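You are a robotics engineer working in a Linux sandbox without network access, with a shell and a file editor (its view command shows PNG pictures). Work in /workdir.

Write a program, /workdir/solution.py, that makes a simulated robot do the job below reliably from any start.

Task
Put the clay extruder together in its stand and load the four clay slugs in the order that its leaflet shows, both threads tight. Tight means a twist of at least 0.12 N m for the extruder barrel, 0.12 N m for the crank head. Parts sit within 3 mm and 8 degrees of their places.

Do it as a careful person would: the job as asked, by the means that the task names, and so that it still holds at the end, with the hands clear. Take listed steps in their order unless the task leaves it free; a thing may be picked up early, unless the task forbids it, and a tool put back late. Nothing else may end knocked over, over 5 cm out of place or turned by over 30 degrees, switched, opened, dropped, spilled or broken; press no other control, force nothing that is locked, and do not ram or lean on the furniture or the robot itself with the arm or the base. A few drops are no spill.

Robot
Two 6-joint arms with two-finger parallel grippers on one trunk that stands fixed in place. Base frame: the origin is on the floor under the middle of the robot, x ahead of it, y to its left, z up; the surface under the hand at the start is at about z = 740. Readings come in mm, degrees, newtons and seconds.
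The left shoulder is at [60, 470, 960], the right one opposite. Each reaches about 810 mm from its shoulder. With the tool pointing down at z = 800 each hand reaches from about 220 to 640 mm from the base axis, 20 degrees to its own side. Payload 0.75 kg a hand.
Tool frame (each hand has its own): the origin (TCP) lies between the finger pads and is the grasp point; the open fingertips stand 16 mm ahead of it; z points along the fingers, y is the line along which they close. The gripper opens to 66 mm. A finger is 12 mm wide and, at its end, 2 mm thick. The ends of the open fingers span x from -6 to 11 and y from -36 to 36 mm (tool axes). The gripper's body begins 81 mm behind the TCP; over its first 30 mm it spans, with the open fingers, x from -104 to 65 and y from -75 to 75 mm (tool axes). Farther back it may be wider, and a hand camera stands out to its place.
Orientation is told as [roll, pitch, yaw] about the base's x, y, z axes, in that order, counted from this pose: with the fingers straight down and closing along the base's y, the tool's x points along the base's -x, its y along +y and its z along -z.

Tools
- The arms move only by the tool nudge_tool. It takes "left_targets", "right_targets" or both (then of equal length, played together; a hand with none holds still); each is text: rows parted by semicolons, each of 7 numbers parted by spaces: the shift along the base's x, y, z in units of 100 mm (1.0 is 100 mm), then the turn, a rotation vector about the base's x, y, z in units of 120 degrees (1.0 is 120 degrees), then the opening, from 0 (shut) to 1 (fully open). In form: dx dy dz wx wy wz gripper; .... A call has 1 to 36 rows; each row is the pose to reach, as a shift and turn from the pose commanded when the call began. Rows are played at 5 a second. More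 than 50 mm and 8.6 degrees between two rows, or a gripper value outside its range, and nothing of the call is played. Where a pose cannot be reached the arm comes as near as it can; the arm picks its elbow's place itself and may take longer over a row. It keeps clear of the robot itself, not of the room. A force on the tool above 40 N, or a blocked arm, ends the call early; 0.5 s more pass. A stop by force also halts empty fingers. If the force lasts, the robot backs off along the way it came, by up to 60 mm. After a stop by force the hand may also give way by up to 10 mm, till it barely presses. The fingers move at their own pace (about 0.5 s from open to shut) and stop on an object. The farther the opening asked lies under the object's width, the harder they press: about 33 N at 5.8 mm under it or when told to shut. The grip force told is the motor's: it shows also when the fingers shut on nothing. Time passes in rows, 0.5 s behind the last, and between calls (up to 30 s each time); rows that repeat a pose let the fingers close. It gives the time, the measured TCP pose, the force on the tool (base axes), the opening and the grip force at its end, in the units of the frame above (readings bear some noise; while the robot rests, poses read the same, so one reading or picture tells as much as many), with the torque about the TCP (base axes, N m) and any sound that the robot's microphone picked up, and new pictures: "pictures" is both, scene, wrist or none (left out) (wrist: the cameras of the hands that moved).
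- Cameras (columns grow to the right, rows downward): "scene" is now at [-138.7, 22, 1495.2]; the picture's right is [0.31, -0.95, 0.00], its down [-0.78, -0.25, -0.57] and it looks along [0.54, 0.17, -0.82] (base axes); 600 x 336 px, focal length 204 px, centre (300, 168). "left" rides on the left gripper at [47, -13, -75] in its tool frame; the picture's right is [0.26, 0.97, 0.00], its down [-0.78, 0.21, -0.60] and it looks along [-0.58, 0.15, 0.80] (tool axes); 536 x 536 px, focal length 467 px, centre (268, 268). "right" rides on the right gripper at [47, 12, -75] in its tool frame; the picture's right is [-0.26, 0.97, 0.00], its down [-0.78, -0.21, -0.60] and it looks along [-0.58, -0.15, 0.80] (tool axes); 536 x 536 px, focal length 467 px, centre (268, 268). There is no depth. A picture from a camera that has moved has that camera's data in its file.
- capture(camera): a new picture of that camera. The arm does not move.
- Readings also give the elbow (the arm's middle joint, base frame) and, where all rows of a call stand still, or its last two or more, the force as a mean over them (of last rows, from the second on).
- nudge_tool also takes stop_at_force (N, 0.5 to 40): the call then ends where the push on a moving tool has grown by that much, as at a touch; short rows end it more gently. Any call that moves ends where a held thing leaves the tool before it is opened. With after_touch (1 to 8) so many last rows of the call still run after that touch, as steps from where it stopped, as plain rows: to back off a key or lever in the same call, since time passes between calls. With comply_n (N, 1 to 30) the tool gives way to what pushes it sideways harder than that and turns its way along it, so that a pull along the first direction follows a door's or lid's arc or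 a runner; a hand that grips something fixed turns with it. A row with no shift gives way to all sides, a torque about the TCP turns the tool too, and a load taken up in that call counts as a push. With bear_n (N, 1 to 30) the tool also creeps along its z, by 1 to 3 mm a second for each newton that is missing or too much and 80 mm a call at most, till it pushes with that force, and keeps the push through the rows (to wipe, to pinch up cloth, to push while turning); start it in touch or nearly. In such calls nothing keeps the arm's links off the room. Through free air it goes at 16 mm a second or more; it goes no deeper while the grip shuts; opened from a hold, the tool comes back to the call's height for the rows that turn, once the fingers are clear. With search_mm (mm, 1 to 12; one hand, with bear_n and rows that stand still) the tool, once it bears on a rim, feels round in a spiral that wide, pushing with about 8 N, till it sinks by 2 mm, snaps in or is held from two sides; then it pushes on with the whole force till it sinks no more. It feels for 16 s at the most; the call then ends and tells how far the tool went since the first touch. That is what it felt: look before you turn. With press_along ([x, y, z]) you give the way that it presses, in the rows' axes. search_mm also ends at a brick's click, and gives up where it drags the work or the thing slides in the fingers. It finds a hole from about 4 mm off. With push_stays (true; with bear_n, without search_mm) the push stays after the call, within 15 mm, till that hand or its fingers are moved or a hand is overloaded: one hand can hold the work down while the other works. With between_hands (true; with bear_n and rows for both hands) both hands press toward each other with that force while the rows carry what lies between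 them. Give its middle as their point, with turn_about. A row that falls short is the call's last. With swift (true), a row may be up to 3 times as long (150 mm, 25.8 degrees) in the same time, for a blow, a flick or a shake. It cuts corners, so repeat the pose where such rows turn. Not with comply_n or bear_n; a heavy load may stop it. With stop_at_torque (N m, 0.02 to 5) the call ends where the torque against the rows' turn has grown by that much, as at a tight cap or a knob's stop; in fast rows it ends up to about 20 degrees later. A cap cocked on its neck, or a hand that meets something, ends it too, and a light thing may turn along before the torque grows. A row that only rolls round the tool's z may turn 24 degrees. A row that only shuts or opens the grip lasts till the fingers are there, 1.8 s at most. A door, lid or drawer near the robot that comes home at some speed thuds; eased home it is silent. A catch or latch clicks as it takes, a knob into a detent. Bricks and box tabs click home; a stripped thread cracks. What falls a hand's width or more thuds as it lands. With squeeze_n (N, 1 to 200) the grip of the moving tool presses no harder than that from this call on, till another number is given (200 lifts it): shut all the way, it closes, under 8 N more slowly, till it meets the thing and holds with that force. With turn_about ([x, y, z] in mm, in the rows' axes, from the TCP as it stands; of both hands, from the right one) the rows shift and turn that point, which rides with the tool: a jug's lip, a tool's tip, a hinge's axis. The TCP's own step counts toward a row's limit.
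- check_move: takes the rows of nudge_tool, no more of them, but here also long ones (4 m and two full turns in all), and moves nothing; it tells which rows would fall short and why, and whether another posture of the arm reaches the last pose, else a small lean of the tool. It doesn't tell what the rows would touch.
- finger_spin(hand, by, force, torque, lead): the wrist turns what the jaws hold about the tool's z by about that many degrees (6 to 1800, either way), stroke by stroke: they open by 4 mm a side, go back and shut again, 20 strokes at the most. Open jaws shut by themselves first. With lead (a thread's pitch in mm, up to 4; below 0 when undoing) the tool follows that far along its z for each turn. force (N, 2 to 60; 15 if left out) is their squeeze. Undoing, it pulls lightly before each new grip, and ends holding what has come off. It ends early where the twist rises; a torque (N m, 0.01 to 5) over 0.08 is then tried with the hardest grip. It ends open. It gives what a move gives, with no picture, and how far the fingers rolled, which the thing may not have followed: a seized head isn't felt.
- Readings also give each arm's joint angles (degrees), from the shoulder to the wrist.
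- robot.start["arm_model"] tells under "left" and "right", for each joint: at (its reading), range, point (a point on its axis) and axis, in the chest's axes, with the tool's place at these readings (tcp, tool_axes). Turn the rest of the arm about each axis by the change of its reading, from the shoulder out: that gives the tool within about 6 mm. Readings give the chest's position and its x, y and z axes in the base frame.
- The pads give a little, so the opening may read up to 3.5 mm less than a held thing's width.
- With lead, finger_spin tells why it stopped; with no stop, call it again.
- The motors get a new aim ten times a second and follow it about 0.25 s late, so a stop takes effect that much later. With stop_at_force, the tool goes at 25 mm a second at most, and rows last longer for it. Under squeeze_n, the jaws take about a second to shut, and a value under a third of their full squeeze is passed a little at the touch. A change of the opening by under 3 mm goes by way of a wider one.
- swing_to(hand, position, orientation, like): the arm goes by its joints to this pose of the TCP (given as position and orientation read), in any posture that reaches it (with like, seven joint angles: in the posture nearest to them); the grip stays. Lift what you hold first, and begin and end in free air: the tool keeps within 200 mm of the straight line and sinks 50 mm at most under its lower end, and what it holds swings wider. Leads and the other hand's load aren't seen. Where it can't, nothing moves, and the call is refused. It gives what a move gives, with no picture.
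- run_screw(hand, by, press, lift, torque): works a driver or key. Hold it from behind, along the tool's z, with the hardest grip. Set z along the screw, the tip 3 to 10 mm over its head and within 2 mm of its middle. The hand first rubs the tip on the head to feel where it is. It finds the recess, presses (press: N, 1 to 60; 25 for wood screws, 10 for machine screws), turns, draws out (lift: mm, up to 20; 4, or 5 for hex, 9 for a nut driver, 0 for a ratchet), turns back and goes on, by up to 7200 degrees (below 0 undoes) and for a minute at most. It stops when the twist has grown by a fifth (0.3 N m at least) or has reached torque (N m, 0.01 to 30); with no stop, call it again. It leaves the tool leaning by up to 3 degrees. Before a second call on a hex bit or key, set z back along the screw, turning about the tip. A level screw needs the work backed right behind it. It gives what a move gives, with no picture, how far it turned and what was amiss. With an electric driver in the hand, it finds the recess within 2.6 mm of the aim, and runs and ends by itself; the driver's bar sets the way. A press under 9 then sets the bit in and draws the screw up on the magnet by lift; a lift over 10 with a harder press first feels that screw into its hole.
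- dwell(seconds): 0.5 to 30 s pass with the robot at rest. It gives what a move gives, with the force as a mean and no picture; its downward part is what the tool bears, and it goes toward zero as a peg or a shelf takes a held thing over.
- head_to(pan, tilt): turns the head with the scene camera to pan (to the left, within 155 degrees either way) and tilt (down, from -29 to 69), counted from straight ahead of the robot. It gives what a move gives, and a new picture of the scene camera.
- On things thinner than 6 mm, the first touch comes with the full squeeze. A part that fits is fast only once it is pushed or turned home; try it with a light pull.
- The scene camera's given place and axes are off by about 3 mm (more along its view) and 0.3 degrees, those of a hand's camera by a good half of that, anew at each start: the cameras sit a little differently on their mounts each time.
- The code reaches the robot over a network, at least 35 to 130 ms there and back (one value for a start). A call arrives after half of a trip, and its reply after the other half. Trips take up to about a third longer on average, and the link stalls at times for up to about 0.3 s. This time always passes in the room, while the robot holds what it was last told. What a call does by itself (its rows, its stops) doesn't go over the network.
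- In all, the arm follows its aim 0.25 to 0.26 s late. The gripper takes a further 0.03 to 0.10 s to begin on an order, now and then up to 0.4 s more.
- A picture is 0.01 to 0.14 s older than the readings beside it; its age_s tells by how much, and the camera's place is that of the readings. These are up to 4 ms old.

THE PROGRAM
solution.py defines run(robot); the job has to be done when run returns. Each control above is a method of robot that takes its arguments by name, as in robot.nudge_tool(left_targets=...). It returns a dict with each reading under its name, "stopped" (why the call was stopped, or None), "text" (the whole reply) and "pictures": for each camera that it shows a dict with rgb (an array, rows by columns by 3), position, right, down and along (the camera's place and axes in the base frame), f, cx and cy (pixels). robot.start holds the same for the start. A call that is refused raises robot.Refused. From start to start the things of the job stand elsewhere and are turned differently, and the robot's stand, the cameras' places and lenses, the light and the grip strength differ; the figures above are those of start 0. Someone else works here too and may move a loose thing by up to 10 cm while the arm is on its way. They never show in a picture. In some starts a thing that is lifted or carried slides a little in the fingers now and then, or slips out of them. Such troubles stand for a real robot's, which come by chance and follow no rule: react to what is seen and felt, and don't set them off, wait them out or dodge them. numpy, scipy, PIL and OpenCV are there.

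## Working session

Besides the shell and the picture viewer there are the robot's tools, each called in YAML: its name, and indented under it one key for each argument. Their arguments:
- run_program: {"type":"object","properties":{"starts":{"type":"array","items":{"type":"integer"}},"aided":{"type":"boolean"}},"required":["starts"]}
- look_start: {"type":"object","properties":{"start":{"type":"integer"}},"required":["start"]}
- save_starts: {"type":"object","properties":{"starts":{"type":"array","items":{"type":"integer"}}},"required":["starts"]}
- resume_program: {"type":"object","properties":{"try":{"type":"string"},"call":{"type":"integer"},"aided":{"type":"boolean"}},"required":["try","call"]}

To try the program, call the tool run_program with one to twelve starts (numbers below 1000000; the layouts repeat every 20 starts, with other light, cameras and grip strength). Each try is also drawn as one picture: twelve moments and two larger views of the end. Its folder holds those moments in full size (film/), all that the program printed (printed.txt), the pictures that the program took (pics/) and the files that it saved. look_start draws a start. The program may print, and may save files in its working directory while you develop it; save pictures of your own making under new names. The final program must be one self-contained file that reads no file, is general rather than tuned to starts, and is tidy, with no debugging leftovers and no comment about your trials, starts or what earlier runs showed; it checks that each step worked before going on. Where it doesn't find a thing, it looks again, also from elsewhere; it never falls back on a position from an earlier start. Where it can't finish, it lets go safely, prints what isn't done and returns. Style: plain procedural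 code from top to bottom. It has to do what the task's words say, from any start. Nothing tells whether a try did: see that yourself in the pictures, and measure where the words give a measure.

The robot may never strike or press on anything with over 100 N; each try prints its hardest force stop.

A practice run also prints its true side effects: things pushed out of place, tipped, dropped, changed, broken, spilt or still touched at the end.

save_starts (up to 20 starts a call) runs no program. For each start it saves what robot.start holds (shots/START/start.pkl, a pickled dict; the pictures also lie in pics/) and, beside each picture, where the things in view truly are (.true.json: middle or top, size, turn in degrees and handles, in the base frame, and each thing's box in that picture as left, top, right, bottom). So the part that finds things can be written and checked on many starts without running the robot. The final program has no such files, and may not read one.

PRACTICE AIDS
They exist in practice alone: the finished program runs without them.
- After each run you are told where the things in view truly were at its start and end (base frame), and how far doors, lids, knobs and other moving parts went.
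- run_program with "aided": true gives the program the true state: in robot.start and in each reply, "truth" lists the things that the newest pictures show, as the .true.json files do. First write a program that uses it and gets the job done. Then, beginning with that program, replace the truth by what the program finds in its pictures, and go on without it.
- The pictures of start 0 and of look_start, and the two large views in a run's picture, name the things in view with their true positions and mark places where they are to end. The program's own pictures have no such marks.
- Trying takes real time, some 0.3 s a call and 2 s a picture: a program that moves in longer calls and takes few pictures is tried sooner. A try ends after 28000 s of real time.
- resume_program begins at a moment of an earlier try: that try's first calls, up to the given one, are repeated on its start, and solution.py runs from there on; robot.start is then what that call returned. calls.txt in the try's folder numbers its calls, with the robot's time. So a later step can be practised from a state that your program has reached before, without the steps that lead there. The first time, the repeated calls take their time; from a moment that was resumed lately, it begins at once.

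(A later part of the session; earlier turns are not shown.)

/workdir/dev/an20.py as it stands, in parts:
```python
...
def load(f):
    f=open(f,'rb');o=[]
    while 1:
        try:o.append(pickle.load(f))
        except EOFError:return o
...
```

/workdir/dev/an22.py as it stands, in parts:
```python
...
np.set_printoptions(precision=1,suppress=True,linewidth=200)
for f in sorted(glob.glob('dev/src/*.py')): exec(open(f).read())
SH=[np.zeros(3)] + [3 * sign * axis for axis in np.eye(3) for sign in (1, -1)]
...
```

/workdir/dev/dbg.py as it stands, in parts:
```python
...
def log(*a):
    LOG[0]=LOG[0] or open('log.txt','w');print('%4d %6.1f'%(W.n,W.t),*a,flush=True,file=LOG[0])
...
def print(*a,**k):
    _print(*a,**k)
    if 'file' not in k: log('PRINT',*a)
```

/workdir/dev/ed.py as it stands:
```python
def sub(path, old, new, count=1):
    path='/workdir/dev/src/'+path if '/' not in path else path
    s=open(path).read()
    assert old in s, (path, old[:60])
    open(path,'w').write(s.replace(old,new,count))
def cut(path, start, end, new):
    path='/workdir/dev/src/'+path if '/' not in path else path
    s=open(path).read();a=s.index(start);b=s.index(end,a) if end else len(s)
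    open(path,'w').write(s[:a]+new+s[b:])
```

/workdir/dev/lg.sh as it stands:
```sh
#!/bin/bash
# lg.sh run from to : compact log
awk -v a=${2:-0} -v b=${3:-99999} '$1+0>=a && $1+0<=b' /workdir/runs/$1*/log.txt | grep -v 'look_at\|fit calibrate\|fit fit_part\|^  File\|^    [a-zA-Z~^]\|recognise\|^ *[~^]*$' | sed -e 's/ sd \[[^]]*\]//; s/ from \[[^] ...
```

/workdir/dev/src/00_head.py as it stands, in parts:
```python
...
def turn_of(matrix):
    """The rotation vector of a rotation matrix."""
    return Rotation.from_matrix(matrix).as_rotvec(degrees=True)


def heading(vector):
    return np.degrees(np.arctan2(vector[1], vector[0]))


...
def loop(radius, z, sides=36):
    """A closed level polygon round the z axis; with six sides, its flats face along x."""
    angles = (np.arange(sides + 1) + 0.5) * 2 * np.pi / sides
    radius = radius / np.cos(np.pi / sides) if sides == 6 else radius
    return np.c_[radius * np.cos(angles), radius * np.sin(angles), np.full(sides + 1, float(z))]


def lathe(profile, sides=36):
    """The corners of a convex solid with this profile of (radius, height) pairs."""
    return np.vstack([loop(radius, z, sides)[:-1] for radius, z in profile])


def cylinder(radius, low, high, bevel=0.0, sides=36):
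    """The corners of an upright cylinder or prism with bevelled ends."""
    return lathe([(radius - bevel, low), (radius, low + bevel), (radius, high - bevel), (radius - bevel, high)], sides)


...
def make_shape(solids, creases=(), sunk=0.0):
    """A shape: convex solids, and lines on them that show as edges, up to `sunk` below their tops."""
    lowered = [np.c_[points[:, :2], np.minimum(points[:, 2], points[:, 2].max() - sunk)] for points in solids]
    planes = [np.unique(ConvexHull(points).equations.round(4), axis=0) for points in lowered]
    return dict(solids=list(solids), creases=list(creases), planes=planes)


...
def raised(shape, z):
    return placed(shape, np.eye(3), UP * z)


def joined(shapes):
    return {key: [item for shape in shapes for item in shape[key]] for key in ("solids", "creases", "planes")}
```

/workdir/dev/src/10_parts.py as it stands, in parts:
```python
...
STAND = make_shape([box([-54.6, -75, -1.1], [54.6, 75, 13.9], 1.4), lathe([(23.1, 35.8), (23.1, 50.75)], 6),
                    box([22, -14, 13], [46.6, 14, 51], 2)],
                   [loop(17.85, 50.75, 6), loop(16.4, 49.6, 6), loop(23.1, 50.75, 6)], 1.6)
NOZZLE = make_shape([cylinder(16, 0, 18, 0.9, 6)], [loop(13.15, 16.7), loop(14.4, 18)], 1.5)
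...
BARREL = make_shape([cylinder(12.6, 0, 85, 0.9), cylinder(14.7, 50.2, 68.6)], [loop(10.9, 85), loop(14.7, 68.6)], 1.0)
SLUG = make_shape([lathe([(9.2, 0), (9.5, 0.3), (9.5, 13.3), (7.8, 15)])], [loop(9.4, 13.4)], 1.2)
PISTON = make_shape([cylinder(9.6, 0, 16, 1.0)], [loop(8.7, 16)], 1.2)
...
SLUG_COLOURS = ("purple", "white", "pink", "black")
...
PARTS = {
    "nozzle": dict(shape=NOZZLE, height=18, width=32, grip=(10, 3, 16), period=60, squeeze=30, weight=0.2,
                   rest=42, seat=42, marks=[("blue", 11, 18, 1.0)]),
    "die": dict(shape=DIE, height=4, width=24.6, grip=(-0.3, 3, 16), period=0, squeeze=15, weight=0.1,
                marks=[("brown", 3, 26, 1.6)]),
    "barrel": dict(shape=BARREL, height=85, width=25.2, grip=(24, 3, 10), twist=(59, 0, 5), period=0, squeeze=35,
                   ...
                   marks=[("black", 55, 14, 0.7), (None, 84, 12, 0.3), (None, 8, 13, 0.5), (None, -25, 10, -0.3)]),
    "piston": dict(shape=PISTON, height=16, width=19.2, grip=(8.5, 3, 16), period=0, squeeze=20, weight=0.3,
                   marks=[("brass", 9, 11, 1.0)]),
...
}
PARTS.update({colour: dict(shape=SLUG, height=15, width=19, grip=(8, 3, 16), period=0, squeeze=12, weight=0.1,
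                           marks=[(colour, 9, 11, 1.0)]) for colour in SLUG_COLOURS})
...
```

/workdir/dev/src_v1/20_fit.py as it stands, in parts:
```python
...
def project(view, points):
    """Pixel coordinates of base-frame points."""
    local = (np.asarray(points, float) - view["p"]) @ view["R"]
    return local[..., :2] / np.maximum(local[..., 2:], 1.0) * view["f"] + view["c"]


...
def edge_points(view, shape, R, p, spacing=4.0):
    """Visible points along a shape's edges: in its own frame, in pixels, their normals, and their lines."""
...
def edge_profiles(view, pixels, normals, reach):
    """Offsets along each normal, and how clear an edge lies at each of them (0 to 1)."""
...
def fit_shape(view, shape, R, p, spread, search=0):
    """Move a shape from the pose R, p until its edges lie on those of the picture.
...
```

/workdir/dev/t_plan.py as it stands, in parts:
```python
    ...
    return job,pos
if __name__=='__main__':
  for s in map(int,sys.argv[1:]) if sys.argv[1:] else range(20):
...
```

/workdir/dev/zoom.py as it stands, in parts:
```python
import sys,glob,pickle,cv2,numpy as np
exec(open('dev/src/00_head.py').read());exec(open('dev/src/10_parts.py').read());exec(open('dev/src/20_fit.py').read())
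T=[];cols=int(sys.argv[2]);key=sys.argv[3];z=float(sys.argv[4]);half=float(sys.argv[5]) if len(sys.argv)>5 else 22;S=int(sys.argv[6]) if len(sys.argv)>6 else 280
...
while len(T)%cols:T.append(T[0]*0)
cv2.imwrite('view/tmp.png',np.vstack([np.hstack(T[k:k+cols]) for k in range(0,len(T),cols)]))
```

```bash
cd /workdir && for r in 100 116; do echo == $r; W=170 dev/lg.sh 021_start$r | grep -A1 'twists.* [2-9][0-9]\b' | grep -v '^--' | cut -c1-200; W=170 dev/lg.sh 021_start$r | grep 'measure_seat .*->\|rings\|poke\|PRINT'; done; W=200 dev/lg.sh 021_start105 | grep -n 'stroke \|STOP\|PRINT' | awk '{printf "%s ", ($3=="stroke")? $6 : "\n"$0"\n"}' | cut -c1-300
```

```text
== 100
 258 544.7 twists 5 7 6 4 6 4 2 2 2 7 11 19 18 22 19 27 27 26 26 52 45
 258 544.7 stroke 306 turned 154 dev [-0.3 -1.7 -1.8] [1.5 0.1 -0.4] op 27.0
 275 571.2 twists -1 -0 3 10 35 23 58 53
 275 571.2 stroke 306 turned 18 dev [-0.1 -0.6 -0.8] [0.7 0.1 -0.] op 26.6
 657 1358.0 twists 9 1 1 4 7 4 5 1 2 10 20 17 25 23 24 24 33 27 32 31
 657 1358.0 stroke 182 turned 143 dev [-1.2 -1.2 -0.6] [-0.1 0.4 1.7] op 32.9
 669 1384.9 twists -4 40 36
 669 1384.9 stroke 221 turned 3 dev [-0.4 -0.4 -0.7] [-0.4 -0.3 -0.7] op 33.1
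 65 212.6 measure_seat right nozzle -> ((R[-0.1 0.7 59.9] [423.7 -11. 781.8]) -0.12 0.54)
 90 268.5 rings 0.63 003654421000000100000000000000000000000000
 280 583.9 measure_seat right barrel -> ((R[1.2 -1.1 -3.2] [423.3 -11.3 791.6]) 0.39 2.10)
 308 639.6 rings 0.04 000000000000000000000000000000000000000000
 308 639.6 poke right
 325 679.2 rings 0.94 100000000000000000233432110000002588997521
 348 733.5 rings 0.09 000000000000000000000000000000000000000000
 348 733.5 poke left
 365 774.3 rings 0.71 000000000001334532113567544222222444433331
 386 829.7 rings 0.49 112222111122344332234444321000011111111111
 431 933.9 rings 0.11 101000100000000000000000000000000000000000
 431 933.9 poke left
 446 969.8 rings 0.48 421112333222112222322221000000000000010011
 469 1026.1 rings 0.58 422221133442100123334544320000001121121100
 674 1395.9 measure_seat right crank -> ((R[0.2 0.2 34.5] [422.1 -11. 865.1]) 0.01 0.54)
 674 1395.9 PRINT The extruder is put together and loaded, and both threads are tight.
== 116
 262 550.0 twists 7 5 2 6 6 5 4 2 5 6 2 19 13 21 16 23 19 24 22 31 29 27 26 16 13 18 17 16 9 9 43 40
 262 550.0 stroke 306 turned 194 dev [-0.4 -1.3 -6.2] [1.6 1.1 0.3] op 27.6
 276 575.9 twists -4 9 28 26 48 44
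 276 575.9 stroke 306 turned 10 dev [-1.2 -0.5 -0.9] [-0.9 0.1 -0.5] op 26.8
 664 1364.6 twists 10 7 5 3 9 5 5 2 9 13 10 23 21 24 22 33 29 44 39
 664 1364.6 stroke 180 turned 138 dev [-1.2 -1.4 -1.8] [0.4 1.1 -0.1] op 32.7
 683 1400.5 twists -4 -1 21 19 49 42
 683 1400.5 stroke 238 turned 10 dev [0.1 0.1 -0.9] [0.9 0.9 -0.1] op 32.2
 58 187.7 measure_seat right nozzle -> ((R[0.2 -0.8 58.3] [480. 84.4 781.3]) 0.26 0.24)
 86 254.8 rings 0.70 404665442100000000000000000000000000000000
 281 589.0 measure_seat left barrel -> ((R[-0.9 -3.2 -36.] [479.9 84.1 792.1]) 2.11 2.90)
 317 661.3 rings 0.53 111000000000000122334422112223343233555543
 342 720.2 rings 0.66 000000001112332233555556544332223445443322
 370 781.2 rings 0.63 101111112346563344443222443321111111111111
 376 804.1 PRINT black: the black is no longer where it was
 389 832.5 PRINT black: the black is no longer where it was
 402 862.7 PRINT black: the black is no longer where it was
 440 938.9 rings 0.11 110000000001000000000000000000000000000000
 440 938.9 poke left
 454 972.3 rings 0.60 322244211223565432100000000000111111111111
 476 1028.7 rings 0.36 333223322211100110000011111111111111111111
 688 1411.6 measure_seat left crank -> ((R[-0. 0.2 124.4] [478.2 84.9 865.2]) 0.67 0.56)
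 688 1411.6 PRINT The extruder is put together and loaded, and both threads are tight.

110: 149 366.8 stroke 306 turned 304 dev [-1.4 -1.2 -2.3] [0.4 2.5 3.9] op 28.5
 
119: 184 423.2 stroke 306 turned 304 dev [-1.3 -1.9 -1.7] [0.3 1.3 -0.] op 26.8
 
128: 219 476.9 stroke 306 turned 304 dev [-1.7 -1. -4.] [0.1 2.1 -0.9] op 26.8
 
137: 248 522.7 stroke 306 turned 162 dev [-1.2 -0.2 -1.7] [0.1 1.6 -0.4] op 26.7
 
146: 269 552.7 stroke 306 turned 26 dev [0.4 0.1 -2.6] [1.2 1.5 -0.7] op 26.8
 
155: 290 577.7 stroke 306 turned 26 dev [0.4 0.1 -1.7] [2.5 2.8 -0.6] op 26.9
 
164: 310 602.2 stroke 306 turned 26 dev [0.3 -0.2 -2.9] [1.4 1.4 -1.] op 26.9
 
173: 331 627.3 stroke 306 turned 26 dev [-0. -0. -2.2] [0.8 1.7 -0.3] op 27.1
 
182: 351 651.3 stroke 306 turned 27 dev [0. -0.1 -2.2] [1. 1. -0.2] op 27.1
 
191: 372 677.1 stroke 306 turned 26 dev [0. -0. -2.5] [1.3 1.6 -0.6] op 26.9
 
200: 392 700.9 stroke 306 turned 26 dev [0.6 0.3 -1.6] [2.4 3.6 -0.6] op 26.8
 
209: 414 727.9 stroke 306 turned 26 dev [0.4 0.1 -2.] [1.3 2.3 -0.6] op 27.0
 
218: 437 756.0 stroke 306 turned 26 dev [0.4 -0. -1.9] [1.5 2.2 -0.4] op 27.0
 
227: 458 782.0 stroke 306 turned 26 dev [0.3 0.4 -2.7] [1.2 2.1 -1.4] op 26.7
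 
236: 478 806.1 stroke 306 turned 26 dev [-0. -0.1 -2.8] [1.3 1.2 -0.2] op 27.0
 
245: 497 828.6 stroke 306 turned 25 dev [-0. 0.1 -1.8] [1. 2.6 -0.3] op 26.9
 
254: 519 854.6 stroke 306 turned 26 dev [-0.4 0.1 -1.8] [0.2 1.7 -0.3] op 26.7
 
263: 540 879.7 stroke 306 turned 27 dev [-0. -0. -4.5] [0.8 1.1 -0.2] op 27.0
 
272: 562 907.1 stroke 306 turned 26 dev [-0.1 -0.1 -2.6] [0.9 2.3 -0.2] op 26.9
 
281: 582 930.9 stroke 306 turned 26 dev [0.5 -0.1 -3.4] [1.4 0.9 -0.6] op 26.9
 
290: 604 957.9 stroke 306 turned 26 dev [0.2 0.1 -3.2] [2.2 3.1 -0.7] op 27.1
 
299: 623 981.4 stroke 306 turned 26 dev [0.2 -0. -2.2] [0.9 1.5 -0.5] op 27.1
 
308: 644 1006.0 stroke 306 turned 26 dev [0.2 -0.3 -3.8] [1.8 2.4 -1.9] op 27.0
 
317: 663 1028.5 stroke 306 turned 26 dev [-0. 0.2 -2.9] [0.4 1.1 -0.2] op 26.9
 
326: 683 1052.5 stroke 306 turned 26 dev [0. 0.1 -2.1] [1.3 1.5 -0.3] op 27.0
 
335: 708 1082.5 stroke 306 turned 35 dev [0.1 -1.2 -4.2] [1.2 1. -0.6] op 27.6
 
344: 727 1105.2 stroke 306 turned 26 dev [-0. -0.1 -1.3] [0.9 2. -0.3] op 26.7
 
353: 747 1128.8 stroke 306 turned 26 dev [0.4 0.1 -1.5] [1.2 3.2 -0.6] op 26.9
 
362: 767 1153.3 stroke 306 turned 26 dev [0.2 0.5 -4.1] [1.2 2.2 -2.9] op 26.8
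 
371: 787 1177.1 stroke 306 turned 26 dev [-1.1 -0.2 -2.2] [0.3 0.9 -0.3] op 26.9
 
375: 790 1181.7 PRINT barrel: the barrel does not get tight
 
386: 801 1197.4 stroke 306 turned 30 dev [0.8 0.4 -2.7] [1.2 1.2 -2.3] op 27.6
 
395: 821 1221.8 stroke 306 turned 26 dev [0.4 -0. -2.5] [1.9 2. -0.5] op 26.9
 
404: 841 1245.9 stroke 306 turned 26 dev [0.2 -0. -2.5] [1.4 2. -0.4] op 27.0
 
413: 859 1267.2 stroke 306 turned 26 dev [-0.2 0.1 -1.4] [1. 1.3 -0.1] op 27.0
 
422: 879 1291.5 stroke 306 turned 26 dev [-0. -0.1 -1.6] [1.4 1.5 -0.3] op 26.7
 
431: 898 1314.7 stroke 306 turned 26 dev [-0.2 -0. -2.5] [1.1 1.3 -0.2] op 27.1
 
440: 918 1338.4 stroke 306 turned 30 dev [-0.1 -0. -3.2] [0.9 1.6 -0.2] op 27.8
 
449: 938 1363.0 stroke 306 turned 26 dev [-0. -0.2 -3.3] [0.9 1.3 -0.2] op 26.7
 
458: 962 1391.9 stroke 306 turned 26 dev [0.2 -0.4 -2.6] [0.7 0.8 -0.2] op 26.9
 
467: 980 1413.8 stroke 306 turned 26 dev [-0.1 0.1 -2.1] [0.9 1.8 -0.2] op 26.7
 26 26 26 26 26 34 26 25 26 43 26 26 26 
592:1269 1765.2 STOP nudge_tool stopped in row 3 (left hand): the held thing left the tool; the commanded pose is now the measured one
 
596:1270 1766.0 PRINT barrel: the left arm was stopped: stopped in row 3 (left hand): the held thing left the tool; the commanded pose is now the measured one
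 30 26 31 26 26 27 26 26 26 26 26 26 26 26 26 26 26 26 26 34 26 26 26 43 26 26 26 26 26 26 
874:1907 2536.2 PRINT barrel: the barrel does not get tight
 30 34 34 26 34 34 26 26 26 26 34 34 26 34 26 26 26 26 34 26 
1064:2319 3044.1 STOP nudge_tool stopped in row 3 (left hand): the held thing left the tool; the commanded pose is now the measured one
 
1068:2320 3044.8 PRINT barrel: the left arm was stopped: stopped in row 3 (left hand): the held thing left the tool; the commanded pose is now the measured one
 
1151:2379 3242.8 PRINT barrel: the barrel doesn't show in the stand
 
1177:2420 3348.0 PRINT barrel: the barrel was not found
 
1179:2420 3348.0 PRINT Stopped, because the barrel could not be put in its place. Not done: barrel, purple, white, pink, black, piston, crank.
 
```

```bash
cd /workdir && ls runs/021_start111/ck; n=$(ls runs/021_start111/ck | grep purple | cut -c1-4); W=220 dev/lg.sh 021_start111 $((10#$n)) $((10#$n+62))
```

```text
0027_nozzle.pkl
0061_die.pkl
0089_barrel.pkl
0118_barrel_in.pkl
0833_barrel_in.pkl
1104_purple.pkl
1104 1670.1 fit measure_seat share 0.93 n 441 p [375.1 -64.2 791.9] r [-0.4 0.1 -0.3]
1104 1670.1 fit measure_seat share 0.82 n 186 p [375. -64.2 793.4] r [1.5 -1.8 -0.3]
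1104 1670.1 measure_seat right barrel -> ((R[1.5 -1.8 -0.3] [375. -64.2 793.4]) 1.58 2.61)
1104 1670.1 CHECKPOINT purple
1105 1675.2 travel right 5s miss [2.6 -0.8 -4.3]
1106 1676.3 locate purple
1107 1681.7 travel left 5s miss [-0.4 0. 0.2]
1108 1682.5 plan purple -> {score=10.00 comfort=10.00 arm=right tilt=0 pick_yaw=66.55 put_yaw=52.40}
1109 1687.6 travel left 5s miss [1.7 -0.4 -0.1]
1109 1687.6 pick right purple 66.55 0
1110 1695.7 travel right 8s miss [1.6 -0.2 -2.7]
1114 1700.8 steer 2.5 4 4.6,2.2,-15.2/0.4 0.0,-1.7,-4.3/0.4 1.4,2.9,1.1/0.8 -1.0,-0.5,-2.1/0.0 
1118 1705.8 steer 1.1 1.3 -1.0,-0.5,-10.1/0.0 -0.9,0.9,-3.2/0.4 -1.2,-0.4,-0.5/0.3 1.0,2.1,2.1/0.6 -0.8,-0.2,0.7/0.4 
1119 1707.9 fingers 0 -> 17.4 10.3
1120 1709.7 rise 25 [1.4 1. 25.9]
1121 1710.6 fit measure_load share 0.97 n 85 p [1.8 -0.6 14.3] r [97.5 -149. -1.1]
1121 1710.6 put_in right purple 52.40
1122 1716.6 travel right 6s miss [1.5 -0.4 -4.8]
1123 1717.5 fit measure_load share 0.99 n 85 p [2. -0.5 14.3] r [-98.4 150.4 -0.7]
1123 1717.5 fit measure_mouth share 0.85 n 429 p [372.4 -65.9 879.9] r [-0.3 0.4 0.4]
1123 1717.5 measure_mouth -> (R[-0.3 0.4 0.3] [373. -65.8 880.3])
1125 1721.3 steer 2 3 -7.0,-14.0,-6.5/2.7 1.8,-1.1,-4.6/0.5 1.2,0.8,-2.0/0.4 
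1126 1722.1 fit measure_load share 0.99 n 84 p [2.5 -0.4 13.2] r [98.4 -150.5 0.3]
1126 1722.1 fingertip_room right -> 5.19
1130 1727.6 steer 0.6 1.5 1.4,0.9,-11.0/0.9 0.9,2.4,1.2/0.6 -0.7,-0.5,-2.4/0.1 -0.0,1.1,0.1/0.5 -0.3,0.1,0.2/0.3 
1132 1730.1 fingers 66.0 -> 65.8 0.2
1133 1732.0 rise 32 [0.6 0.7 33.6]
1133 1732.0 check_inside right purple
1134 1735.2 travel right 3s miss [-0.1 -1.1 -3.]
1135 1736.1 fit measure_mouth share 0.80 n 656 p [371.5 -66.2 877.2] r [0.2 0.5 0.2]
1135 1736.1 measure_mouth -> (R[0.2 0.5 0.3] [372.1 -66. 877.3])
1135 1736.1 rings 0.05 000000000000000000000000000000000000000000
1135 1736.1 poke right
1136 1741.1 travel right 5s miss [1.6 -0.6 -4.6]
1137 1742.0 fit measure_mouth share 0.80 n 595 p [372.2 -66. 878.5] r [0.2 0. -0.3]
1137 1742.0 measure_mouth -> (R[0.2 0. 0.1] [372.8 -65.9 878.8])
1138 1747.8 fingers 0 -> 0.0 0.0
1141 1751.8 steer 1.0 3 1.2,-2.7,-19.0/0.4 1.8,-0.6,-3.0/0.6 0.3,-0.4,-3.1/0.4 -0.6,-0.3,-1.9/0.3 
1148 1763.6 down 0:-0.6,-0.1,18.8 0:0.6,0.4,16.8 0:0.4,1.2,16.7 0.5:0.1,0.4,16.3 1:-0.3,0.5,16.1 2:-0.4,0.6,15.9 4:-0.3,0.8,15.4
1149 1765.4 rise 35 [0.8 0.4 35.1]
1150 1766.9 fingers 66.0 -> 66.1 0.0
1151 1770.1 travel right 3s miss [-0.4 -0.4 0.6]
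1152 1770.9 fit measure_mouth share 0.82 n 665 p [371.7 -66. 877.1] r [0.1 0.5 0.1]
1152 1770.9 measure_mouth -> (R[0.1 0.5 0.5] [372.3 -65.9 877.1])
1152 1770.9 rings 0.05 000000000000000000000000000000000000000000
1152 1770.9 poke right
1153 1775.9 travel right 5s miss [0.9 -0. -3.9]
1154 1776.8 fit measure_mouth share 0.80 n 602 p [372.1 -65.8 878.8] r [0.1 0.1 -0.4]
1154 1776.8 measure_mouth -> (R[0.1 0.1 -0.5] [372.6 -65.7 879.3])
1155 1782.8 fingers 0 -> 0.2 24.0
1158 1787.0 steer 1.0 3 0.3,-2.3,-16.7/0.4 1.3,-0.7,-3.4/0.6 1.4,-0.0,-1.1/0.5 -0.3,-0.4,-0.2/0.3 
1166 1800.6 down 0:-0.1,-1.4,20.1 0:-0.9,-1.3,16.6 0:0.4,-0.5,15.8 0:0.3,-0.6,15.8 0.5:0.1,-0.4,15.9 1:0.7,-0.3,15.3 2:0.7,-0.2,15.3 4:0.9,0.0,14.7
```

```bash
cd /workdir && cat > dev/zoom2.py <<'EOF'
# zoom2 cols z half size run:call ... : crops round the stand's axis from saved fit views
import sys,glob,pickle,cv2,numpy as np
for f in sorted(glob.glob('dev/src/*.py'))[:3]: exec(open(f).read())
cols=int(sys.argv[1]);half=float(sys.argv[2]);S=int(sys.argv[3]);T=[]
for a in sys.argv[4:]:
  r,ns=a.split(':')
  for n in ns.split(','):
    f=sorted(glob.glob('runs/%s*/views/%04d_*.pkl'%(r,int(n))))[-1];v=pickle.load(open(f,'rb'))
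    P=v['fit']['p'];c=project(v,P);h=half*v['f']/np.linalg.norm(P-v['p']);s=-S/(2*h)
    im=(255*(v['rgb'][...,::-1]/255.)**.6).astype(np.uint8)
    o=cv2.warpAffine(im,np.array([[s,0,S/2-c[0]*s],[0,s,S/2-c[1]*s]]),(S,S),flags=cv2.INTER_CUBIC);cv2.putText(o,r[4:]+' '+n,(3,14),0,.45,(0,255,255));T.append(o)
while len(T)%cols:T.append(T[0]*0)
cv2.imwrite('view/tmp.png',np.vstack([np.hstack(T[k:k+cols]) for k in range(0,len(T),cols)]))
EOF
python3 dev/zoom2.py 6 24 230 021_start111:1123,1135,1137,1152,1154,1170 021_start100:308,310,348,350,431,433 021_start116:440,442 2>&1 | tail -3;  W=220 dev/lg.sh 021_start100 295 435 | grep 'steer\|down\|rings\|plan\|measure_load'
```

```text
 295 618.8 fit measure_load share 0.98 n 95 p [4.6 -0.5 13.9] r [66.1 -159.2 -4.6]
 303 629.2 steer 0.6 1.5 0.8,0.7,-6.9/0.3 0.3,-0.1,4.5/0.2 0.3,0.8,-3.6/0.2 -0.1,-0.1,-6.4/0.4 0.7,0.5,0.9/0.2 -1.4,-1.5,-1.8/0.7 0.4,1.2,2.5/0.4 -0.1,-0.8,1.0/0.3 0.2,0.2,0.8/0.1 
 308 639.6 rings 0.04 000000000000000000000000000000000000000000
 312 655.0 steer 1.0 3 -0.7,-1.0,-15.5/0.3 0.0,0.9,-1.9/0.2 
 321 669.8 down 0:-0.9,-0.7,16.1 0:0.6,0.5,15.0 0:1.0,0.3,14.6 0.5:1.1,0.2,14.0 1:1.1,0.1,13.8 2:-0.2,-0.4,13.0 2:-0.6,-0.9,12.8 4:-1.4,-2.4,3.0 4:0.7,0.5,3.9
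 325 679.2 rings 0.94 100000000000000000233432110000002588997521
 329 692.3 plan white -> {score=8.17 comfort=9.67 arm=left tilt=12 pick_yaw=-18.20 put_yaw=-52.92}
 332 700.9 steer 2.5 4 4.3,-0.4,-15.8/0.4 -0.6,0.2,-0.9/0.2 
 334 703.4 steer 1.1 1.3 1.0,-0.4,-8.7/0.2 0.7,-0.5,-1.4/0.2 0.1,0.5,-0.3/0.2 
 337 708.4 fit measure_load share 0.94 n 85 p [2.1 0.4 15.6] r [-25.7 -158. 4.6]
 339 715.5 fit measure_load share 0.86 n 88 p [2.6 0.5 15.6] r [-27.1 -166.6 3.3]
 340 718.1 steer 2 3 -2.1,4.3,-2.9/8.6 1.6,-0.2,-1.3/0.3 
 341 718.9 fit measure_load share 1.00 n 89 p [3. 0.4 14.9] r [-27.4 -168.9 3.3]
 343 721.8 steer 0.6 1.5 2.3,-1.1,-9.6/2.3 0.5,-0.1,-3.4/0.4 0.4,-0.4,-1.0/0.2 
 348 733.5 rings 0.09 000000000000000000000000000000000000000000
 353 750.4 steer 1.0 3 -0.5,0.6,-8.2/0.3 1.1,-1.2,5.6/0.6 0.1,-0.6,-0.7/0.1 
 361 763.8 down 0:-0.1,-0.0,19.1 0:1.1,-0.9,18.9 0.5:0.6,-0.5,15.7 0.5:0.7,-0.7,13.1 0.5:0.7,-0.8,12.9 1:0.2,-1.3,12.3 2:-1.6,1.5,2.2 2:-1.2,0.3,-3.3
 365 774.3 rings 0.71 000000000001334532113567544222222444433331
 369 790.7 plan pink -> {score=8.78 comfort=9.78 arm=right tilt=8 pick_yaw=84.48 put_yaw=51.65}
 372 800.2 steer 2.5 4 2.0,4.9,-12.7/0.3 1.0,-0.5,0.7/0.1 
 373 802.0 steer 1.1 1.3 1.1,0.6,-7.3/0.1 -0.0,-0.8,-0.3/0.1 
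 376 806.9 fit measure_load share 1.00 n 91 p [3.5 -0.6 16.] r [115.7 -127.6 -9.5]
 378 814.6 fit measure_load share 0.99 n 94 p [3.8 -0.6 15.6] r [117. -129.2 -7.1]
 379 817.3 steer 2 3 -6.5,-7.2,-12.7/3.5 1.0,0.9,2.6/0.5 
 380 818.1 fit measure_load share 0.99 n 94 p [4.1 -0.5 15.1] r [116.6 -128.7 -7.9]
 381 819.6 steer 0.6 1.5 1.2,0.8,-5.7/1.2 0.4,-0.4,-0.2/0.3 
 386 829.7 rings 0.49 112222111122344332234444321000011111111111
 406 886.9 plan black -> {score=8.39 comfort=9.89 arm=left tilt=12 pick_yaw=-31.41 put_yaw=-52.92}
 409 894.3 steer 2.5 4 1.5,-2.3,-15.3/0.1 -1.2,1.8,-0.8/0.2 
 410 896.0 steer 1.1 1.3 0.2,0.9,-8.6/0.2 0.0,0.3,-0.2/0.2 
 413 900.9 fit measure_load share 1.00 n 87 p [2.7 0.5 14.7] r [-45.3 -161. 5.3]
 415 908.3 fit measure_load share 0.99 n 87 p [2.8 0.5 14.6] r [-45.2 -160.8 5.2]
 417 911.8 steer 2 3 -6.4,9.7,-10.6/0.4 1.1,0.1,3.1/0.2 1.4,-0.1,2.0/0.3 
 418 912.6 fit measure_load share 1.00 n 88 p [2.4 0.6 15.3] r [-45.4 -161.3 4.8]
 426 922.9 steer 0.6 1.5 1.0,0.2,-5.2/0.5 0.9,0.0,-4.8/0.2 -0.3,0.8,-1.1/0.2 0.9,-1.3,1.9/0.5 0.1,-1.1,1.4/0.3 -0.8,-0.9,-0.5/0.1 -1.0,-0.1,-2.4/0.2 -1.4,0.9,-4.7/0.4 -1.3,0.7,-2.9/0.3 
 431 933.9 rings 0.11 101000100000000000000000000000000000000000
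```

View /workdir/view/tmp.png

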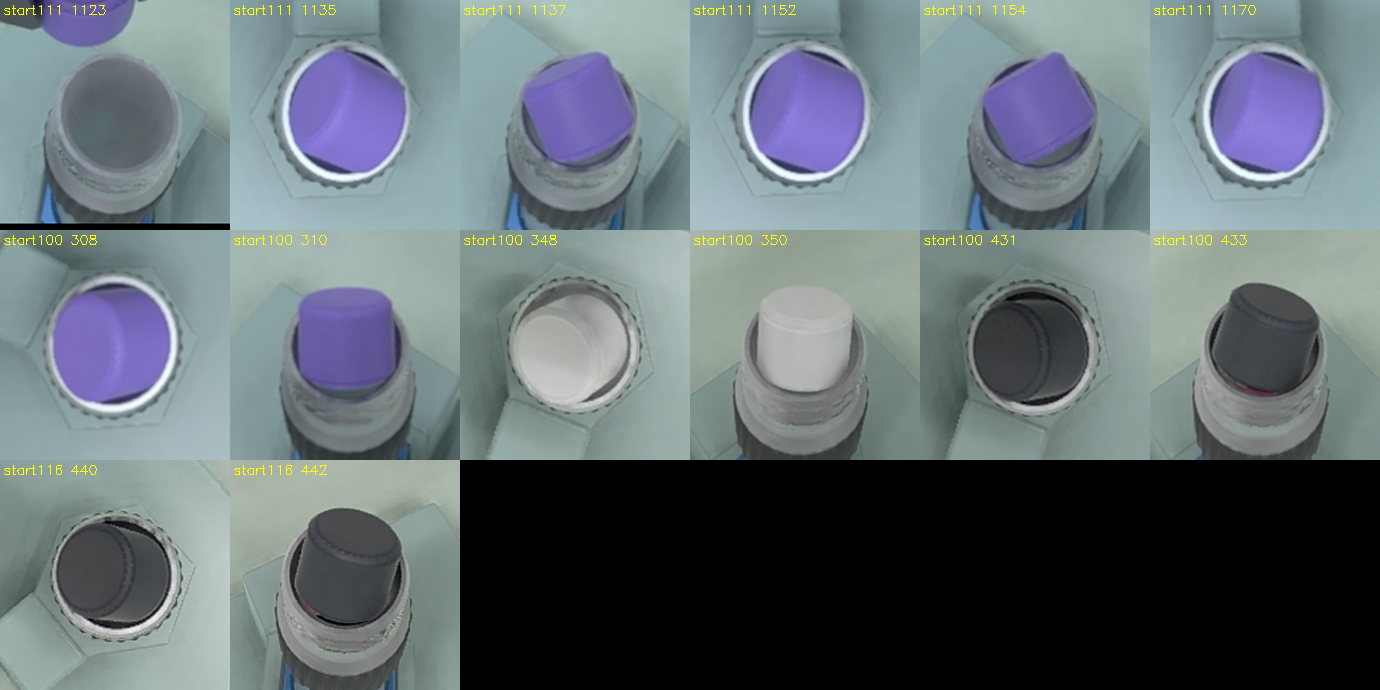

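```bash
cd /workdir && cat > dev/an23.py <<'EOF'
import sys,glob,pickle,cv2,numpy as np,collections
np.set_printoptions(precision=2,suppress=True,linewidth=200)
for f in sorted(glob.glob('dev/src/*.py')): exec(open(f).read())
res=collections.defaultdict(list)
for r in sys.argv[1:]:
  lines=[l.split() for l in open(glob.glob('runs/%s*/log.txt'%r)[0])]
  picks=[(int(l[0]),l[4]) for l in lines if len(l)>4 and l[2]=='pick']
  for f in sorted(glob.glob('runs/%s*/views/*.pkl'%r)):
    n=int(f.split('/')[-1][:4]);v=pickle.load(open(f,'rb'))
    if v['who']!='measure_load' or v['fit']['share']<.6: continue
    name=[b for a,b in picks if a<n][-1]
    v['smooth']=cv2.GaussianBlur(v['rgb'].astype(np.float32),(0,0),.6)
    sh=raised(PARTS[name]['shape'],-PARTS[name]['grip'][0]);q=v['fit']
    for _ in range(2): q=fit_shape(v,sh,q['R'],q['p'],[20,20,20,3,10,3])
    c=v['p'];s=c[1]/(c[1]-q['p'][1])
    res[name if name not in SLUG_COLOURS else 'slug'].append((r,'l' if c[1]<0 else 'r',name,s,q['p'],v['fit']['p']))
for k,L in res.items():
    print(k,len(L),'scale median %.3f'%np.median([x[3] for x in L]))
    g=collections.defaultdict(list)
    for x in L: g[x[0][-6:]+x[1]].append(x[3])
    print('    ',' '.join('%s:%.3f'%(a,np.median(b)) for a,b in g.items()))
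    if k=='slug':
        for col in SLUG_COLOURS: print('    ',col,'%.3f'%np.median([x[3] for x in L if x[2]==col]))
EOF
python3 dev/an23.py 019_start2 019_start3 019_start11 021_start100 021_start116 021_start111 021_start105 018_start2 018_start3
```

```text
nozzle 22 scale median 0.990
     start2l:0.989 start3r:0.989 tart11r:0.991 art100r:0.992 art116r:0.990 art111r:0.999 art105r:0.991
die 22 scale median 1.001
     start2r:1.000 start3r:1.004 tart11r:0.998 art100r:1.001 art116r:1.001 art111r:0.990 art105r:1.001
barrel 22 scale median 1.006
     start2r:1.009 start3r:1.001 tart11l:1.002 art100r:1.008 art116l:0.994 art111l:1.012 art105l:1.005
slug 51 scale median 0.966
     start2l:0.972 start3l:0.969 start3r:0.965 tart11r:0.962 art100r:0.961 art100l:0.960 art116l:0.967 art111r:0.967
     purple 0.966
     white 0.975
     pink 0.966
     black 0.961
piston 10 scale median 0.978
     start2l:0.977 start3l:0.983 art100l:0.979 art116r:0.977
crank 10 scale median 0.990
     start2l:1.000 start3l:0.990 art100l:0.990 art116l:0.990
```

```bash
cd /workdir && cat > dev/an24.py <<'EOF'
import sys,glob,pickle,cv2,numpy as np,collections
np.set_printoptions(precision=2,suppress=True,linewidth=200)
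for f in sorted(glob.glob('dev/src/*.py')): exec(open(f).read())
V=collections.defaultdict(list)
for r in '019_start2 019_start3 019_start11 021_start100 021_start116 021_start111'.split():
  lines=[l.split() for l in open(glob.glob('runs/%s*/log.txt'%r)[0])]
  picks=[(int(l[0]),l[4]) for l in lines if len(l)>4 and l[2]=='pick']
  for f in sorted(glob.glob('runs/%s*/views/*.pkl'%r)):
    n=int(f.split('/')[-1][:4]);v=pickle.load(open(f,'rb'))
    if v['who']!='measure_load' or v['fit']['share']<.6: continue
    name=[b for a,b in picks if a<n][-1]
    v['smooth']=cv2.GaussianBlur(v['rgb'].astype(np.float32),(0,0),.6);V[name if name not in SLUG_COLOURS else 'slug'].append(v)
def resid(v,sh,q):
    pts,px,n,o=edge_points(v,sh,q['R'],q['p']);off,cl=edge_profiles(v,px,n,3);w=cl*np.exp(-.5*(off/1.)**2);k=w.argmax(1);return off[np.arange(len(k)),k],cl[np.arange(len(k)),k]>.15
def score(vs,shape,g):
    S=[];E=[];P=[]
    for v in vs:
        sh=raised(shape,-g);q=v['fit']
        for _ in range(2): q=fit_shape(v,sh,q['R'],q['p'],[20,20,20,3,10,3])
        c=v['p'];S.append(c[1]/(c[1]-q['p'][1]));o,ok=resid(v,sh,q);E.append(np.minimum(abs(o[ok]),1.5).mean());P.append(q['share'])
    return 'scale %.3f sd %.3f err %.3f share %.3f'%(np.median(S),np.std(S),np.mean(E),np.mean(P))
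if __name__=='__main__':
  for r,h,b,t in [(9.5,15,1.7,.3),(9.2,15,1.7,.3),(9.2,14.5,1.7,.3),(9.2,15,1.2,.3),(9.2,15,1.2,.8),(9.2,15,1.2,1.2),(9.2,15,1.7,1.7),(9.25,15,1.5,1.5)]:
    print('slug',r,h,b,t,score(V['slug'][::2],make_shape([lathe([(r-t,0),(r,t),(r,h-b),(r-b,h)])],[loop(r-.1,h-b+.1)],b-.5),8))
  for r,b in [(9.6,1),(9.4,1),(9.4,.6),(9.4,1.4),(9.3,1)]:
    print('piston',r,b,score(V['piston'],make_shape([cylinder(r,0,16,b)],[loop(r-b+.1,16)],1.2),8.5))
EOF
python3 dev/an24.py; python3 dev/zoom2.py 5 17 270 021_start100:295,341,380,418 021_start116:472 2>&1 | tail -1; ls runs/021_start116/views | sed -n '95,130p' | tr '\n' ' '
```

```text
slug 9.5 15 1.7 0.3 scale 0.966 sd 0.009 err 0.264 share 0.958
slug 9.2 15 1.7 0.3 scale 0.991 sd 0.011 err 0.295 share 0.955
slug 9.2 14.5 1.7 0.3 scale 0.999 sd 0.010 err 0.260 share 0.956
slug 9.2 15 1.2 0.3 scale 0.982 sd 0.013 err 0.352 share 0.949
slug 9.2 15 1.2 0.8 scale 0.991 sd 0.010 err 0.292 share 0.962
slug 9.2 15 1.2 1.2 scale 0.998 sd 0.009 err 0.248 share 0.964
slug 9.2 15 1.7 1.7 scale 1.018 sd 0.009 err 0.298 share 0.946
slug 9.25 15 1.5 1.5 scale 1.005 sd 0.008 err 0.260 share 0.957
piston 9.6 1 scale 0.978 sd 0.004 err 0.260 share 0.986
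piston 9.4 1 scale 0.990 sd 0.005 err 0.221 share 0.985
piston 9.4 0.6 scale 0.971 sd 0.003 err 0.250 share 0.990
piston 9.4 1.4 scale 1.013 sd 0.006 err 0.335 share 0.979
piston 9.3 1 scale 1.000 sd 0.005 err 0.216 share 0.987
IndexError: list index out of range
0409_095.pkl 0409_096.pkl 0411_097.pkl 0423_098.pkl 0425_099.pkl 0425_100.pkl 0427_101.pkl 0440_102.pkl 0442_103.pkl 0454_104.pkl 0458_105.pkl 0460_106.pkl 0466_107.pkl 0468_108.pkl 0468_109.pkl 0470_110.pkl 0476_111.pkl 0480_112.pkl 0480_113.pkl 0480_114.pkl 0482_115.pkl 0494_116.pkl 0496_117.pkl 0496_118.pkl 0498_119.pkl 0513_120.pkl 0541_121.pkl 0566_122.pkl 0593_123.pkl 0618_124.pkl 0642_125.pkl 0669_126.pkl 0688_127.pkl 0688_128.pkl 
```

```bash
cd /workdir && python3 - <<'EOF'
import sys;sys.path.insert(0,'/workdir/dev')
from ed import *
cut('10_parts.py','SLUG = make_shape','CRANK =','''SLUG = make_shape([cylinder(9.2, 0, 15, 1.2)], [loop(9.1, 13.9)], 0.7)
PISTON = make_shape([cylinder(9.3, 0, 16, 1.0)], [loop(8.4, 16)], 1.2)
''')
sub('10_parts.py','width=19.2','width=18.6');sub('10_parts.py','width=19,','width=18.4,')
EOF
cat > dev/an25.py <<'EOF'
import sys,glob,pickle,cv2,numpy as np,collections
np.set_printoptions(precision=1,suppress=True,linewidth=200,floatmode='fixed',sign=' ')
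for f in sorted(glob.glob('dev/src/*.py')): exec(open(f).read())
def views(r,lim=14):
  k=0
  for f in sorted(glob.glob('runs/%s*/views/*.pkl'%r)):
    n=int(f.split('/')[-1][:4]);v=pickle.load(open(f,'rb'))
    if v['who']!='measure_mouth' or v['fit']['p'][2]<860 or v['fit']['p'][2]>900: continue
    k+=1
    if k>lim: return
    v['smooth']=cv2.GaussianBlur(v['rgb'].astype(np.float32),(0,0),.6);yield n,v
base=raised(joined([STAND,raised(NOZZLE,42)]),-135.5);bar=raised(BARREL,-85)
if __name__=='__main__':
 for r in sys.argv[1:]:
  for n,v in views(r):
    w=v['fit'];d=v['p']-w['p'];el=np.degrees(np.arctan2(d[2],np.hypot(*d[:2])))
    top=fit_shape(v,bar,w['R'],w['p'],[1,1,.5,0,0,1.5])
    b=fit_shape(v,dict(base,planes=base['planes']+bar['planes']),w['R'],w['p'],[3,3,3,1,1,1.5])
    free=fit_shape(v,bar,w['R'],w['p'],[5,5,5,3,3,0])
    fz=fit_shape(v,bar,b['R'],b['p'],[5,5,0,3,3,0])
    L=lambda q:b['R'].T@(q['p']-b['p'])
    print(r[-8:],n,'el %2.0f az %4.0f'%(el,heading(-d)),'now',L(top),'free',L(free),turn_of(b['R'].T@free['R'])[:2],'z fixed',L(fz)[:2],turn_of(b['R'].T@fz['R'])[:2],'n',b['count'],free['count'],'sd',np.sqrt(np.diag(b['cov']))[:3])
EOF
python3 dev/an25.py 021_start100 021_start116 021_start111
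```

```text
start100 293 el 65 az   34 now [-1.0 -0.5  1.4] free [-1.0 -0.5  1.3] [-0.1 -0.1] z fixed [-0.5 -0.3] [-0.3  0.3] n 177 195 sd [ 0.6  0.4  0.7]
start100 308 el 90 az -144 now [-0.3 -0.1  2.5] free [-0.2 -0.7  2.0] [ 2.9 -0.1] z fixed [-0.5 -0.8] [ 3.7 -1.5] n 392 290 sd [ 0.3  0.3  0.4]
start100 310 el 65 az   37 now [-1.3 -0.5  1.5] free [-1.3 -0.5  1.7] [-0.1 -0.4] z fixed [-0.6  0.1] [-0.7  0.4] n 216 234 sd [ 0.5  0.3  0.6]
start100 325 el 90 az  173 now [-0.0 -0.4  3.8] free [ 0.2 -0.6  1.4] [ 1.9  2.3] z fixed [ 0.2 -0.6] [ 2.3  1.9] n 393 290 sd [ 0.3  0.3  0.3]
start100 339 el 54 az  -42 now [ 0.3  0.6  0.7] free [ 0.4  0.5  0.6] [ 0.6  0.9] z fixed [ 0.7  0.3] [ 0.8  1.0] n 50 188 sd [ 1.7  1.1  2.2]
start100 348 el 90 az   76 now [ 1.3 -1.0  0.9] free [ 1.4 -1.4  1.7] [ 2.3  2.9] z fixed [ 1.3 -1.1] [ 1.8  2.5] n 424 275 sd [ 0.3  0.2  0.2]
start100 350 el 60 az  -42 now [-2.4  0.6  4.3] free [-2.3  0.6  4.2] [ 0.5 -0.4] z fixed [-0.9 -0.7] [ 1.2  0.4] n 206 243 sd [ 0.5  0.3  0.7]
start100 365 el 90 az  111 now [ 0.5 -0.8  1.8] free [ 0.9 -1.2  4.1] [ 1.5  1.2] z fixed [ 0.6 -0.8] [ 0.6 -0.5] n 425 281 sd [ 0.3  0.2  0.2]
start100 378 el 66 az   35 now [ 0.6 -0.5  2.2] free [ 0.5 -0.6  2.6] [-0.6  1.3] z fixed [ 1.5 -0.1] [ 1.3 -1.4] n 96 181 sd [ 0.9  0.8  1.0]
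start100 386 el 90 az  160 now [-0.5 -0.2  1.7] free [ 0.1 -0.7  1.6] [ 2.3  2.1] z fixed [ 0.1 -0.7] [ 2.7  1.6] n 393 291 sd [ 0.3  0.3  0.3]
start100 415 el 63 az  -39 now [ 0.9 -0.1  2.1] free [ 1.1 -0.2  2.3] [ 1.6  2.4] z fixed [ 0.4 -0.3] [ 0.1 -2.6] n 80 187 sd [ 1.2  0.9  1.5]
start100 431 el 89 az   70 now [ 0.3 -1.3  1.2] free [ 0.9 -1.7  2.0] [ 1.7  1.8] z fixed [ 0.4 -0.7] [-2.0  0.5] n 426 277 sd [ 0.3  0.2  0.2]
start100 433 el 60 az  -42 now [-2.6  0.7  4.5] free [-2.6  0.7  4.5] [ 0.6 -0.4] z fixed [-1.1 -0.6] [ 1.4  0.4] n 189 231 sd [ 0.5  0.3  0.8]
start100 446 el 89 az  108 now [ 0.3 -1.1  1.9] free [ 0.4 -1.4  2.9] [ 1.8  0.4] z fixed [-0.4 -0.1] [-4.3 -1.7] n 436 291 sd [ 0.3  0.2  0.2]
start116 301 el 50 az  -37 now [ 0.6 -0.4  0.2] free [ 0.6 -0.4  0.3] [ 0.1  0.1] z fixed [ 0.8 -0.5] [ 0.1 -0.1] n 24 178 sd [ 1.9  2.3  2.5]
start116 317 el 89 az -178 now [-0.8 -0.9  1.9] free [-0.3 -1.1  4.3] [ 1.0  0.7] z fixed [ 0.2 -0.6] [-0.3  2.5] n 399 272 sd [ 0.3  0.3  0.3]
start116 330 el 70 az  -28 now [-0.9  1.1  1.7] free [-1.5  1.3  4.2] [-0.5 -0.4] z fixed [-0.5  0.9] [-0.5  0.5] n 282 206 sd [ 0.4  0.2  0.4]
start116 342 el 89 az -173 now [-0.6 -1.1  2.0] free [-0.1 -1.3  3.9] [ 1.5  0.7] z fixed [-0.4 -1.6] [ 2.0  0.2] n 391 265 sd [ 0.3  0.3  0.3]
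start116 362 el 71 az  -18 now [-1.0  1.1  2.8] free [-1.3  1.1  3.9] [-0.6 -0.4] z fixed [ 0.2  1.0] [-0.9  1.7] n 248 218 sd [ 0.5  0.3  0.5]
start116 370 el 89 az -159 now [-1.4 -0.7  1.5] free [-1.1 -0.9  2.8] [ 1.3 -0.1] z fixed [ 0.3 -0.0] [-1.7  4.5] n 399 269 sd [ 0.3  0.3  0.3]
start116 425 el 52 az  -34 now [ 0.8 -0.4  0.4] free [ 0.6 -0.2  0.7] [ 0.5  0.7] z fixed [ 1.0 -0.6] [ 0.1  0.0] n 22 171 sd [ 1.9  2.2  2.5]
start116 440 el 89 az -156 now [ 0.9 -1.4  1.6] free [ 0.9 -1.5  2.8] [ 2.8  2.3] z fixed [ 0.9 -1.4] [ 1.8  2.9] n 396 264 sd [ 0.3  0.3  0.3]
start116 442 el 68 az  -31 now [-0.7  0.6  1.9] free [-1.3  0.8  4.6] [ 0.1  0.3] z fixed [-0.2  0.2] [ 0.5  0.7] n 316 245 sd [ 0.3  0.2  0.4]
start116 454 el 89 az -155 now [ 0.4 -0.9  1.7] free [ 0.8 -1.1  2.9] [ 1.4  1.0] z fixed [ 0.4  0.5] [-4.2 -0.3] n 399 269 sd [ 0.3  0.3  0.3]
start116 468 el 41 az   45 now [ 0.2 -0.1  0.3] free [ 0.6  0.2 -0.2] [-1.5  1.8] z fixed [ 0.5  0.1] [-1.4  1.7] n 26 177 sd [ 2.0  1.7  2.4]
start116 476 el 90 az -136 now [ 1.8  0.1  0.4] free [ 3.0  0.9 -1.6] [-2.1  5.0] z fixed [ 1.0  0.9] [-1.9  0.1] n 422 201 sd [ 0.3  0.3  0.3]
start116 496 el 74 az   61 now [ 0.7 -0.0  2.5] free [ 0.7 -0.5  5.2] [-0.1  0.8] z fixed [ 0.9  0.5] [-1.3  0.4] n 216 180 sd [ 0.3  0.4  0.4]
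start111 1123 el 72 az   23 now [ 0.9 -0.7  3.0] free [ 0.9 -0.7  3.0] [ 0.7  0.5] z fixed [ 2.0  0.2] [-1.3  2.6] n 204 230 sd [ 0.7  0.4  0.6]
start111 1135 el 88 az -113 now [-0.1  1.1  1.8] free [ 0.3  0.5  1.8] [ 2.3  1.1] z fixed [ 0.0  0.5] [ 2.7 -0.1] n 370 253 sd [ 0.3  0.3  0.3]
start111 1137 el 71 az   31 now [-0.1  0.1  1.3] free [-0.1  0.1  1.8] [-0.2  0.6] z fixed [ 0.4  0.3] [-0.2  0.8] n 390 233 sd [ 0.2  0.2  0.3]
start111 1152 el 88 az -124 now [ 0.3  1.2  1.6] free [ 0.8  0.6  1.3] [ 2.7  1.3] z fixed [ 0.5  0.6] [ 2.8  0.4] n 372 258 sd [ 0.3  0.2  0.3]
start111 1154 el 71 az   32 now [-0.0 -0.1  1.0] free [ 0.5 -0.0 -0.8] [-0.1  0.7] z fixed [ 0.3  0.0] [-0.3  0.6] n 398 232 sd [ 0.2  0.2  0.3]
start111 1170 el 88 az  -99 now [-0.8  0.0  2.0] free [-0.3 -0.5  2.5] [ 2.5  1.3] z fixed [-0.4 -0.5] [ 2.7  0.5] n 365 255 sd [ 0.3  0.3  0.3]
start111 1172 el 71 az   31 now [-0.1 -0.6  2.0] free [-0.0 -0.7  2.5] [ 0.2  0.6] z fixed [ 0.5 -0.2] [-0.1  0.8] n 388 233 sd [ 0.2  0.2  0.4]
start111 1187 el 88 az  -96 now [-0.4  1.0  1.3] free [ 0.1  0.5  2.3] [ 2.2  1.6] z fixed [ 0.0  0.6] [ 1.9  0.7] n 373 258 sd [ 0.3  0.3  0.3]
start111 1189 el 71 az   32 now [-0.1 -0.2  1.2] free [-0.1 -0.2  1.9] [-0.1  0.5] z fixed [ 0.3  0.0] [-0.2  0.7] n 390 232 sd [ 0.2  0.2  0.3]
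start111 1206 el 88 az  -96 now [-1.4  0.2  1.5] free [-0.7 -0.1  2.6] [ 2.3  1.4] z fixed [-0.7 -0.2] [ 3.0  0.8] n 367 251 sd [ 0.3  0.3  0.3]
start111 1208 el 71 az   31 now [-0.1 -0.2  1.4] free [-0.2 -0.3  2.3] [-0.2  0.4] z fixed [ 0.3  0.1] [-0.3  0.6] n 399 236 sd [ 0.2  0.2  0.3]
start111 1224 el 89 az -119 now [-1.1  0.1  2.0] free [-0.4 -0.3  2.0] [ 2.4  1.5] z fixed [-0.6 -0.4] [ 3.2  0.6] n 363 268 sd [ 0.3  0.3  0.3]
start111 1226 el 71 az   32 now [-0.1 -0.1  1.2] free [-0.1 -0.3  2.0] [ 0.0  0.5] z fixed [ 0.3  0.1] [-0.1  0.6] n 403 232 sd [ 0.2  0.2  0.3]
start111 1243 el 88 az -102 now [-0.4  0.3  1.7] free [ 0.2 -0.1  2.6] [ 2.3  1.6] z fixed [-0.1 -0.2] [ 3.2  0.0] n 363 258 sd [ 0.4  0.3  0.3]
```

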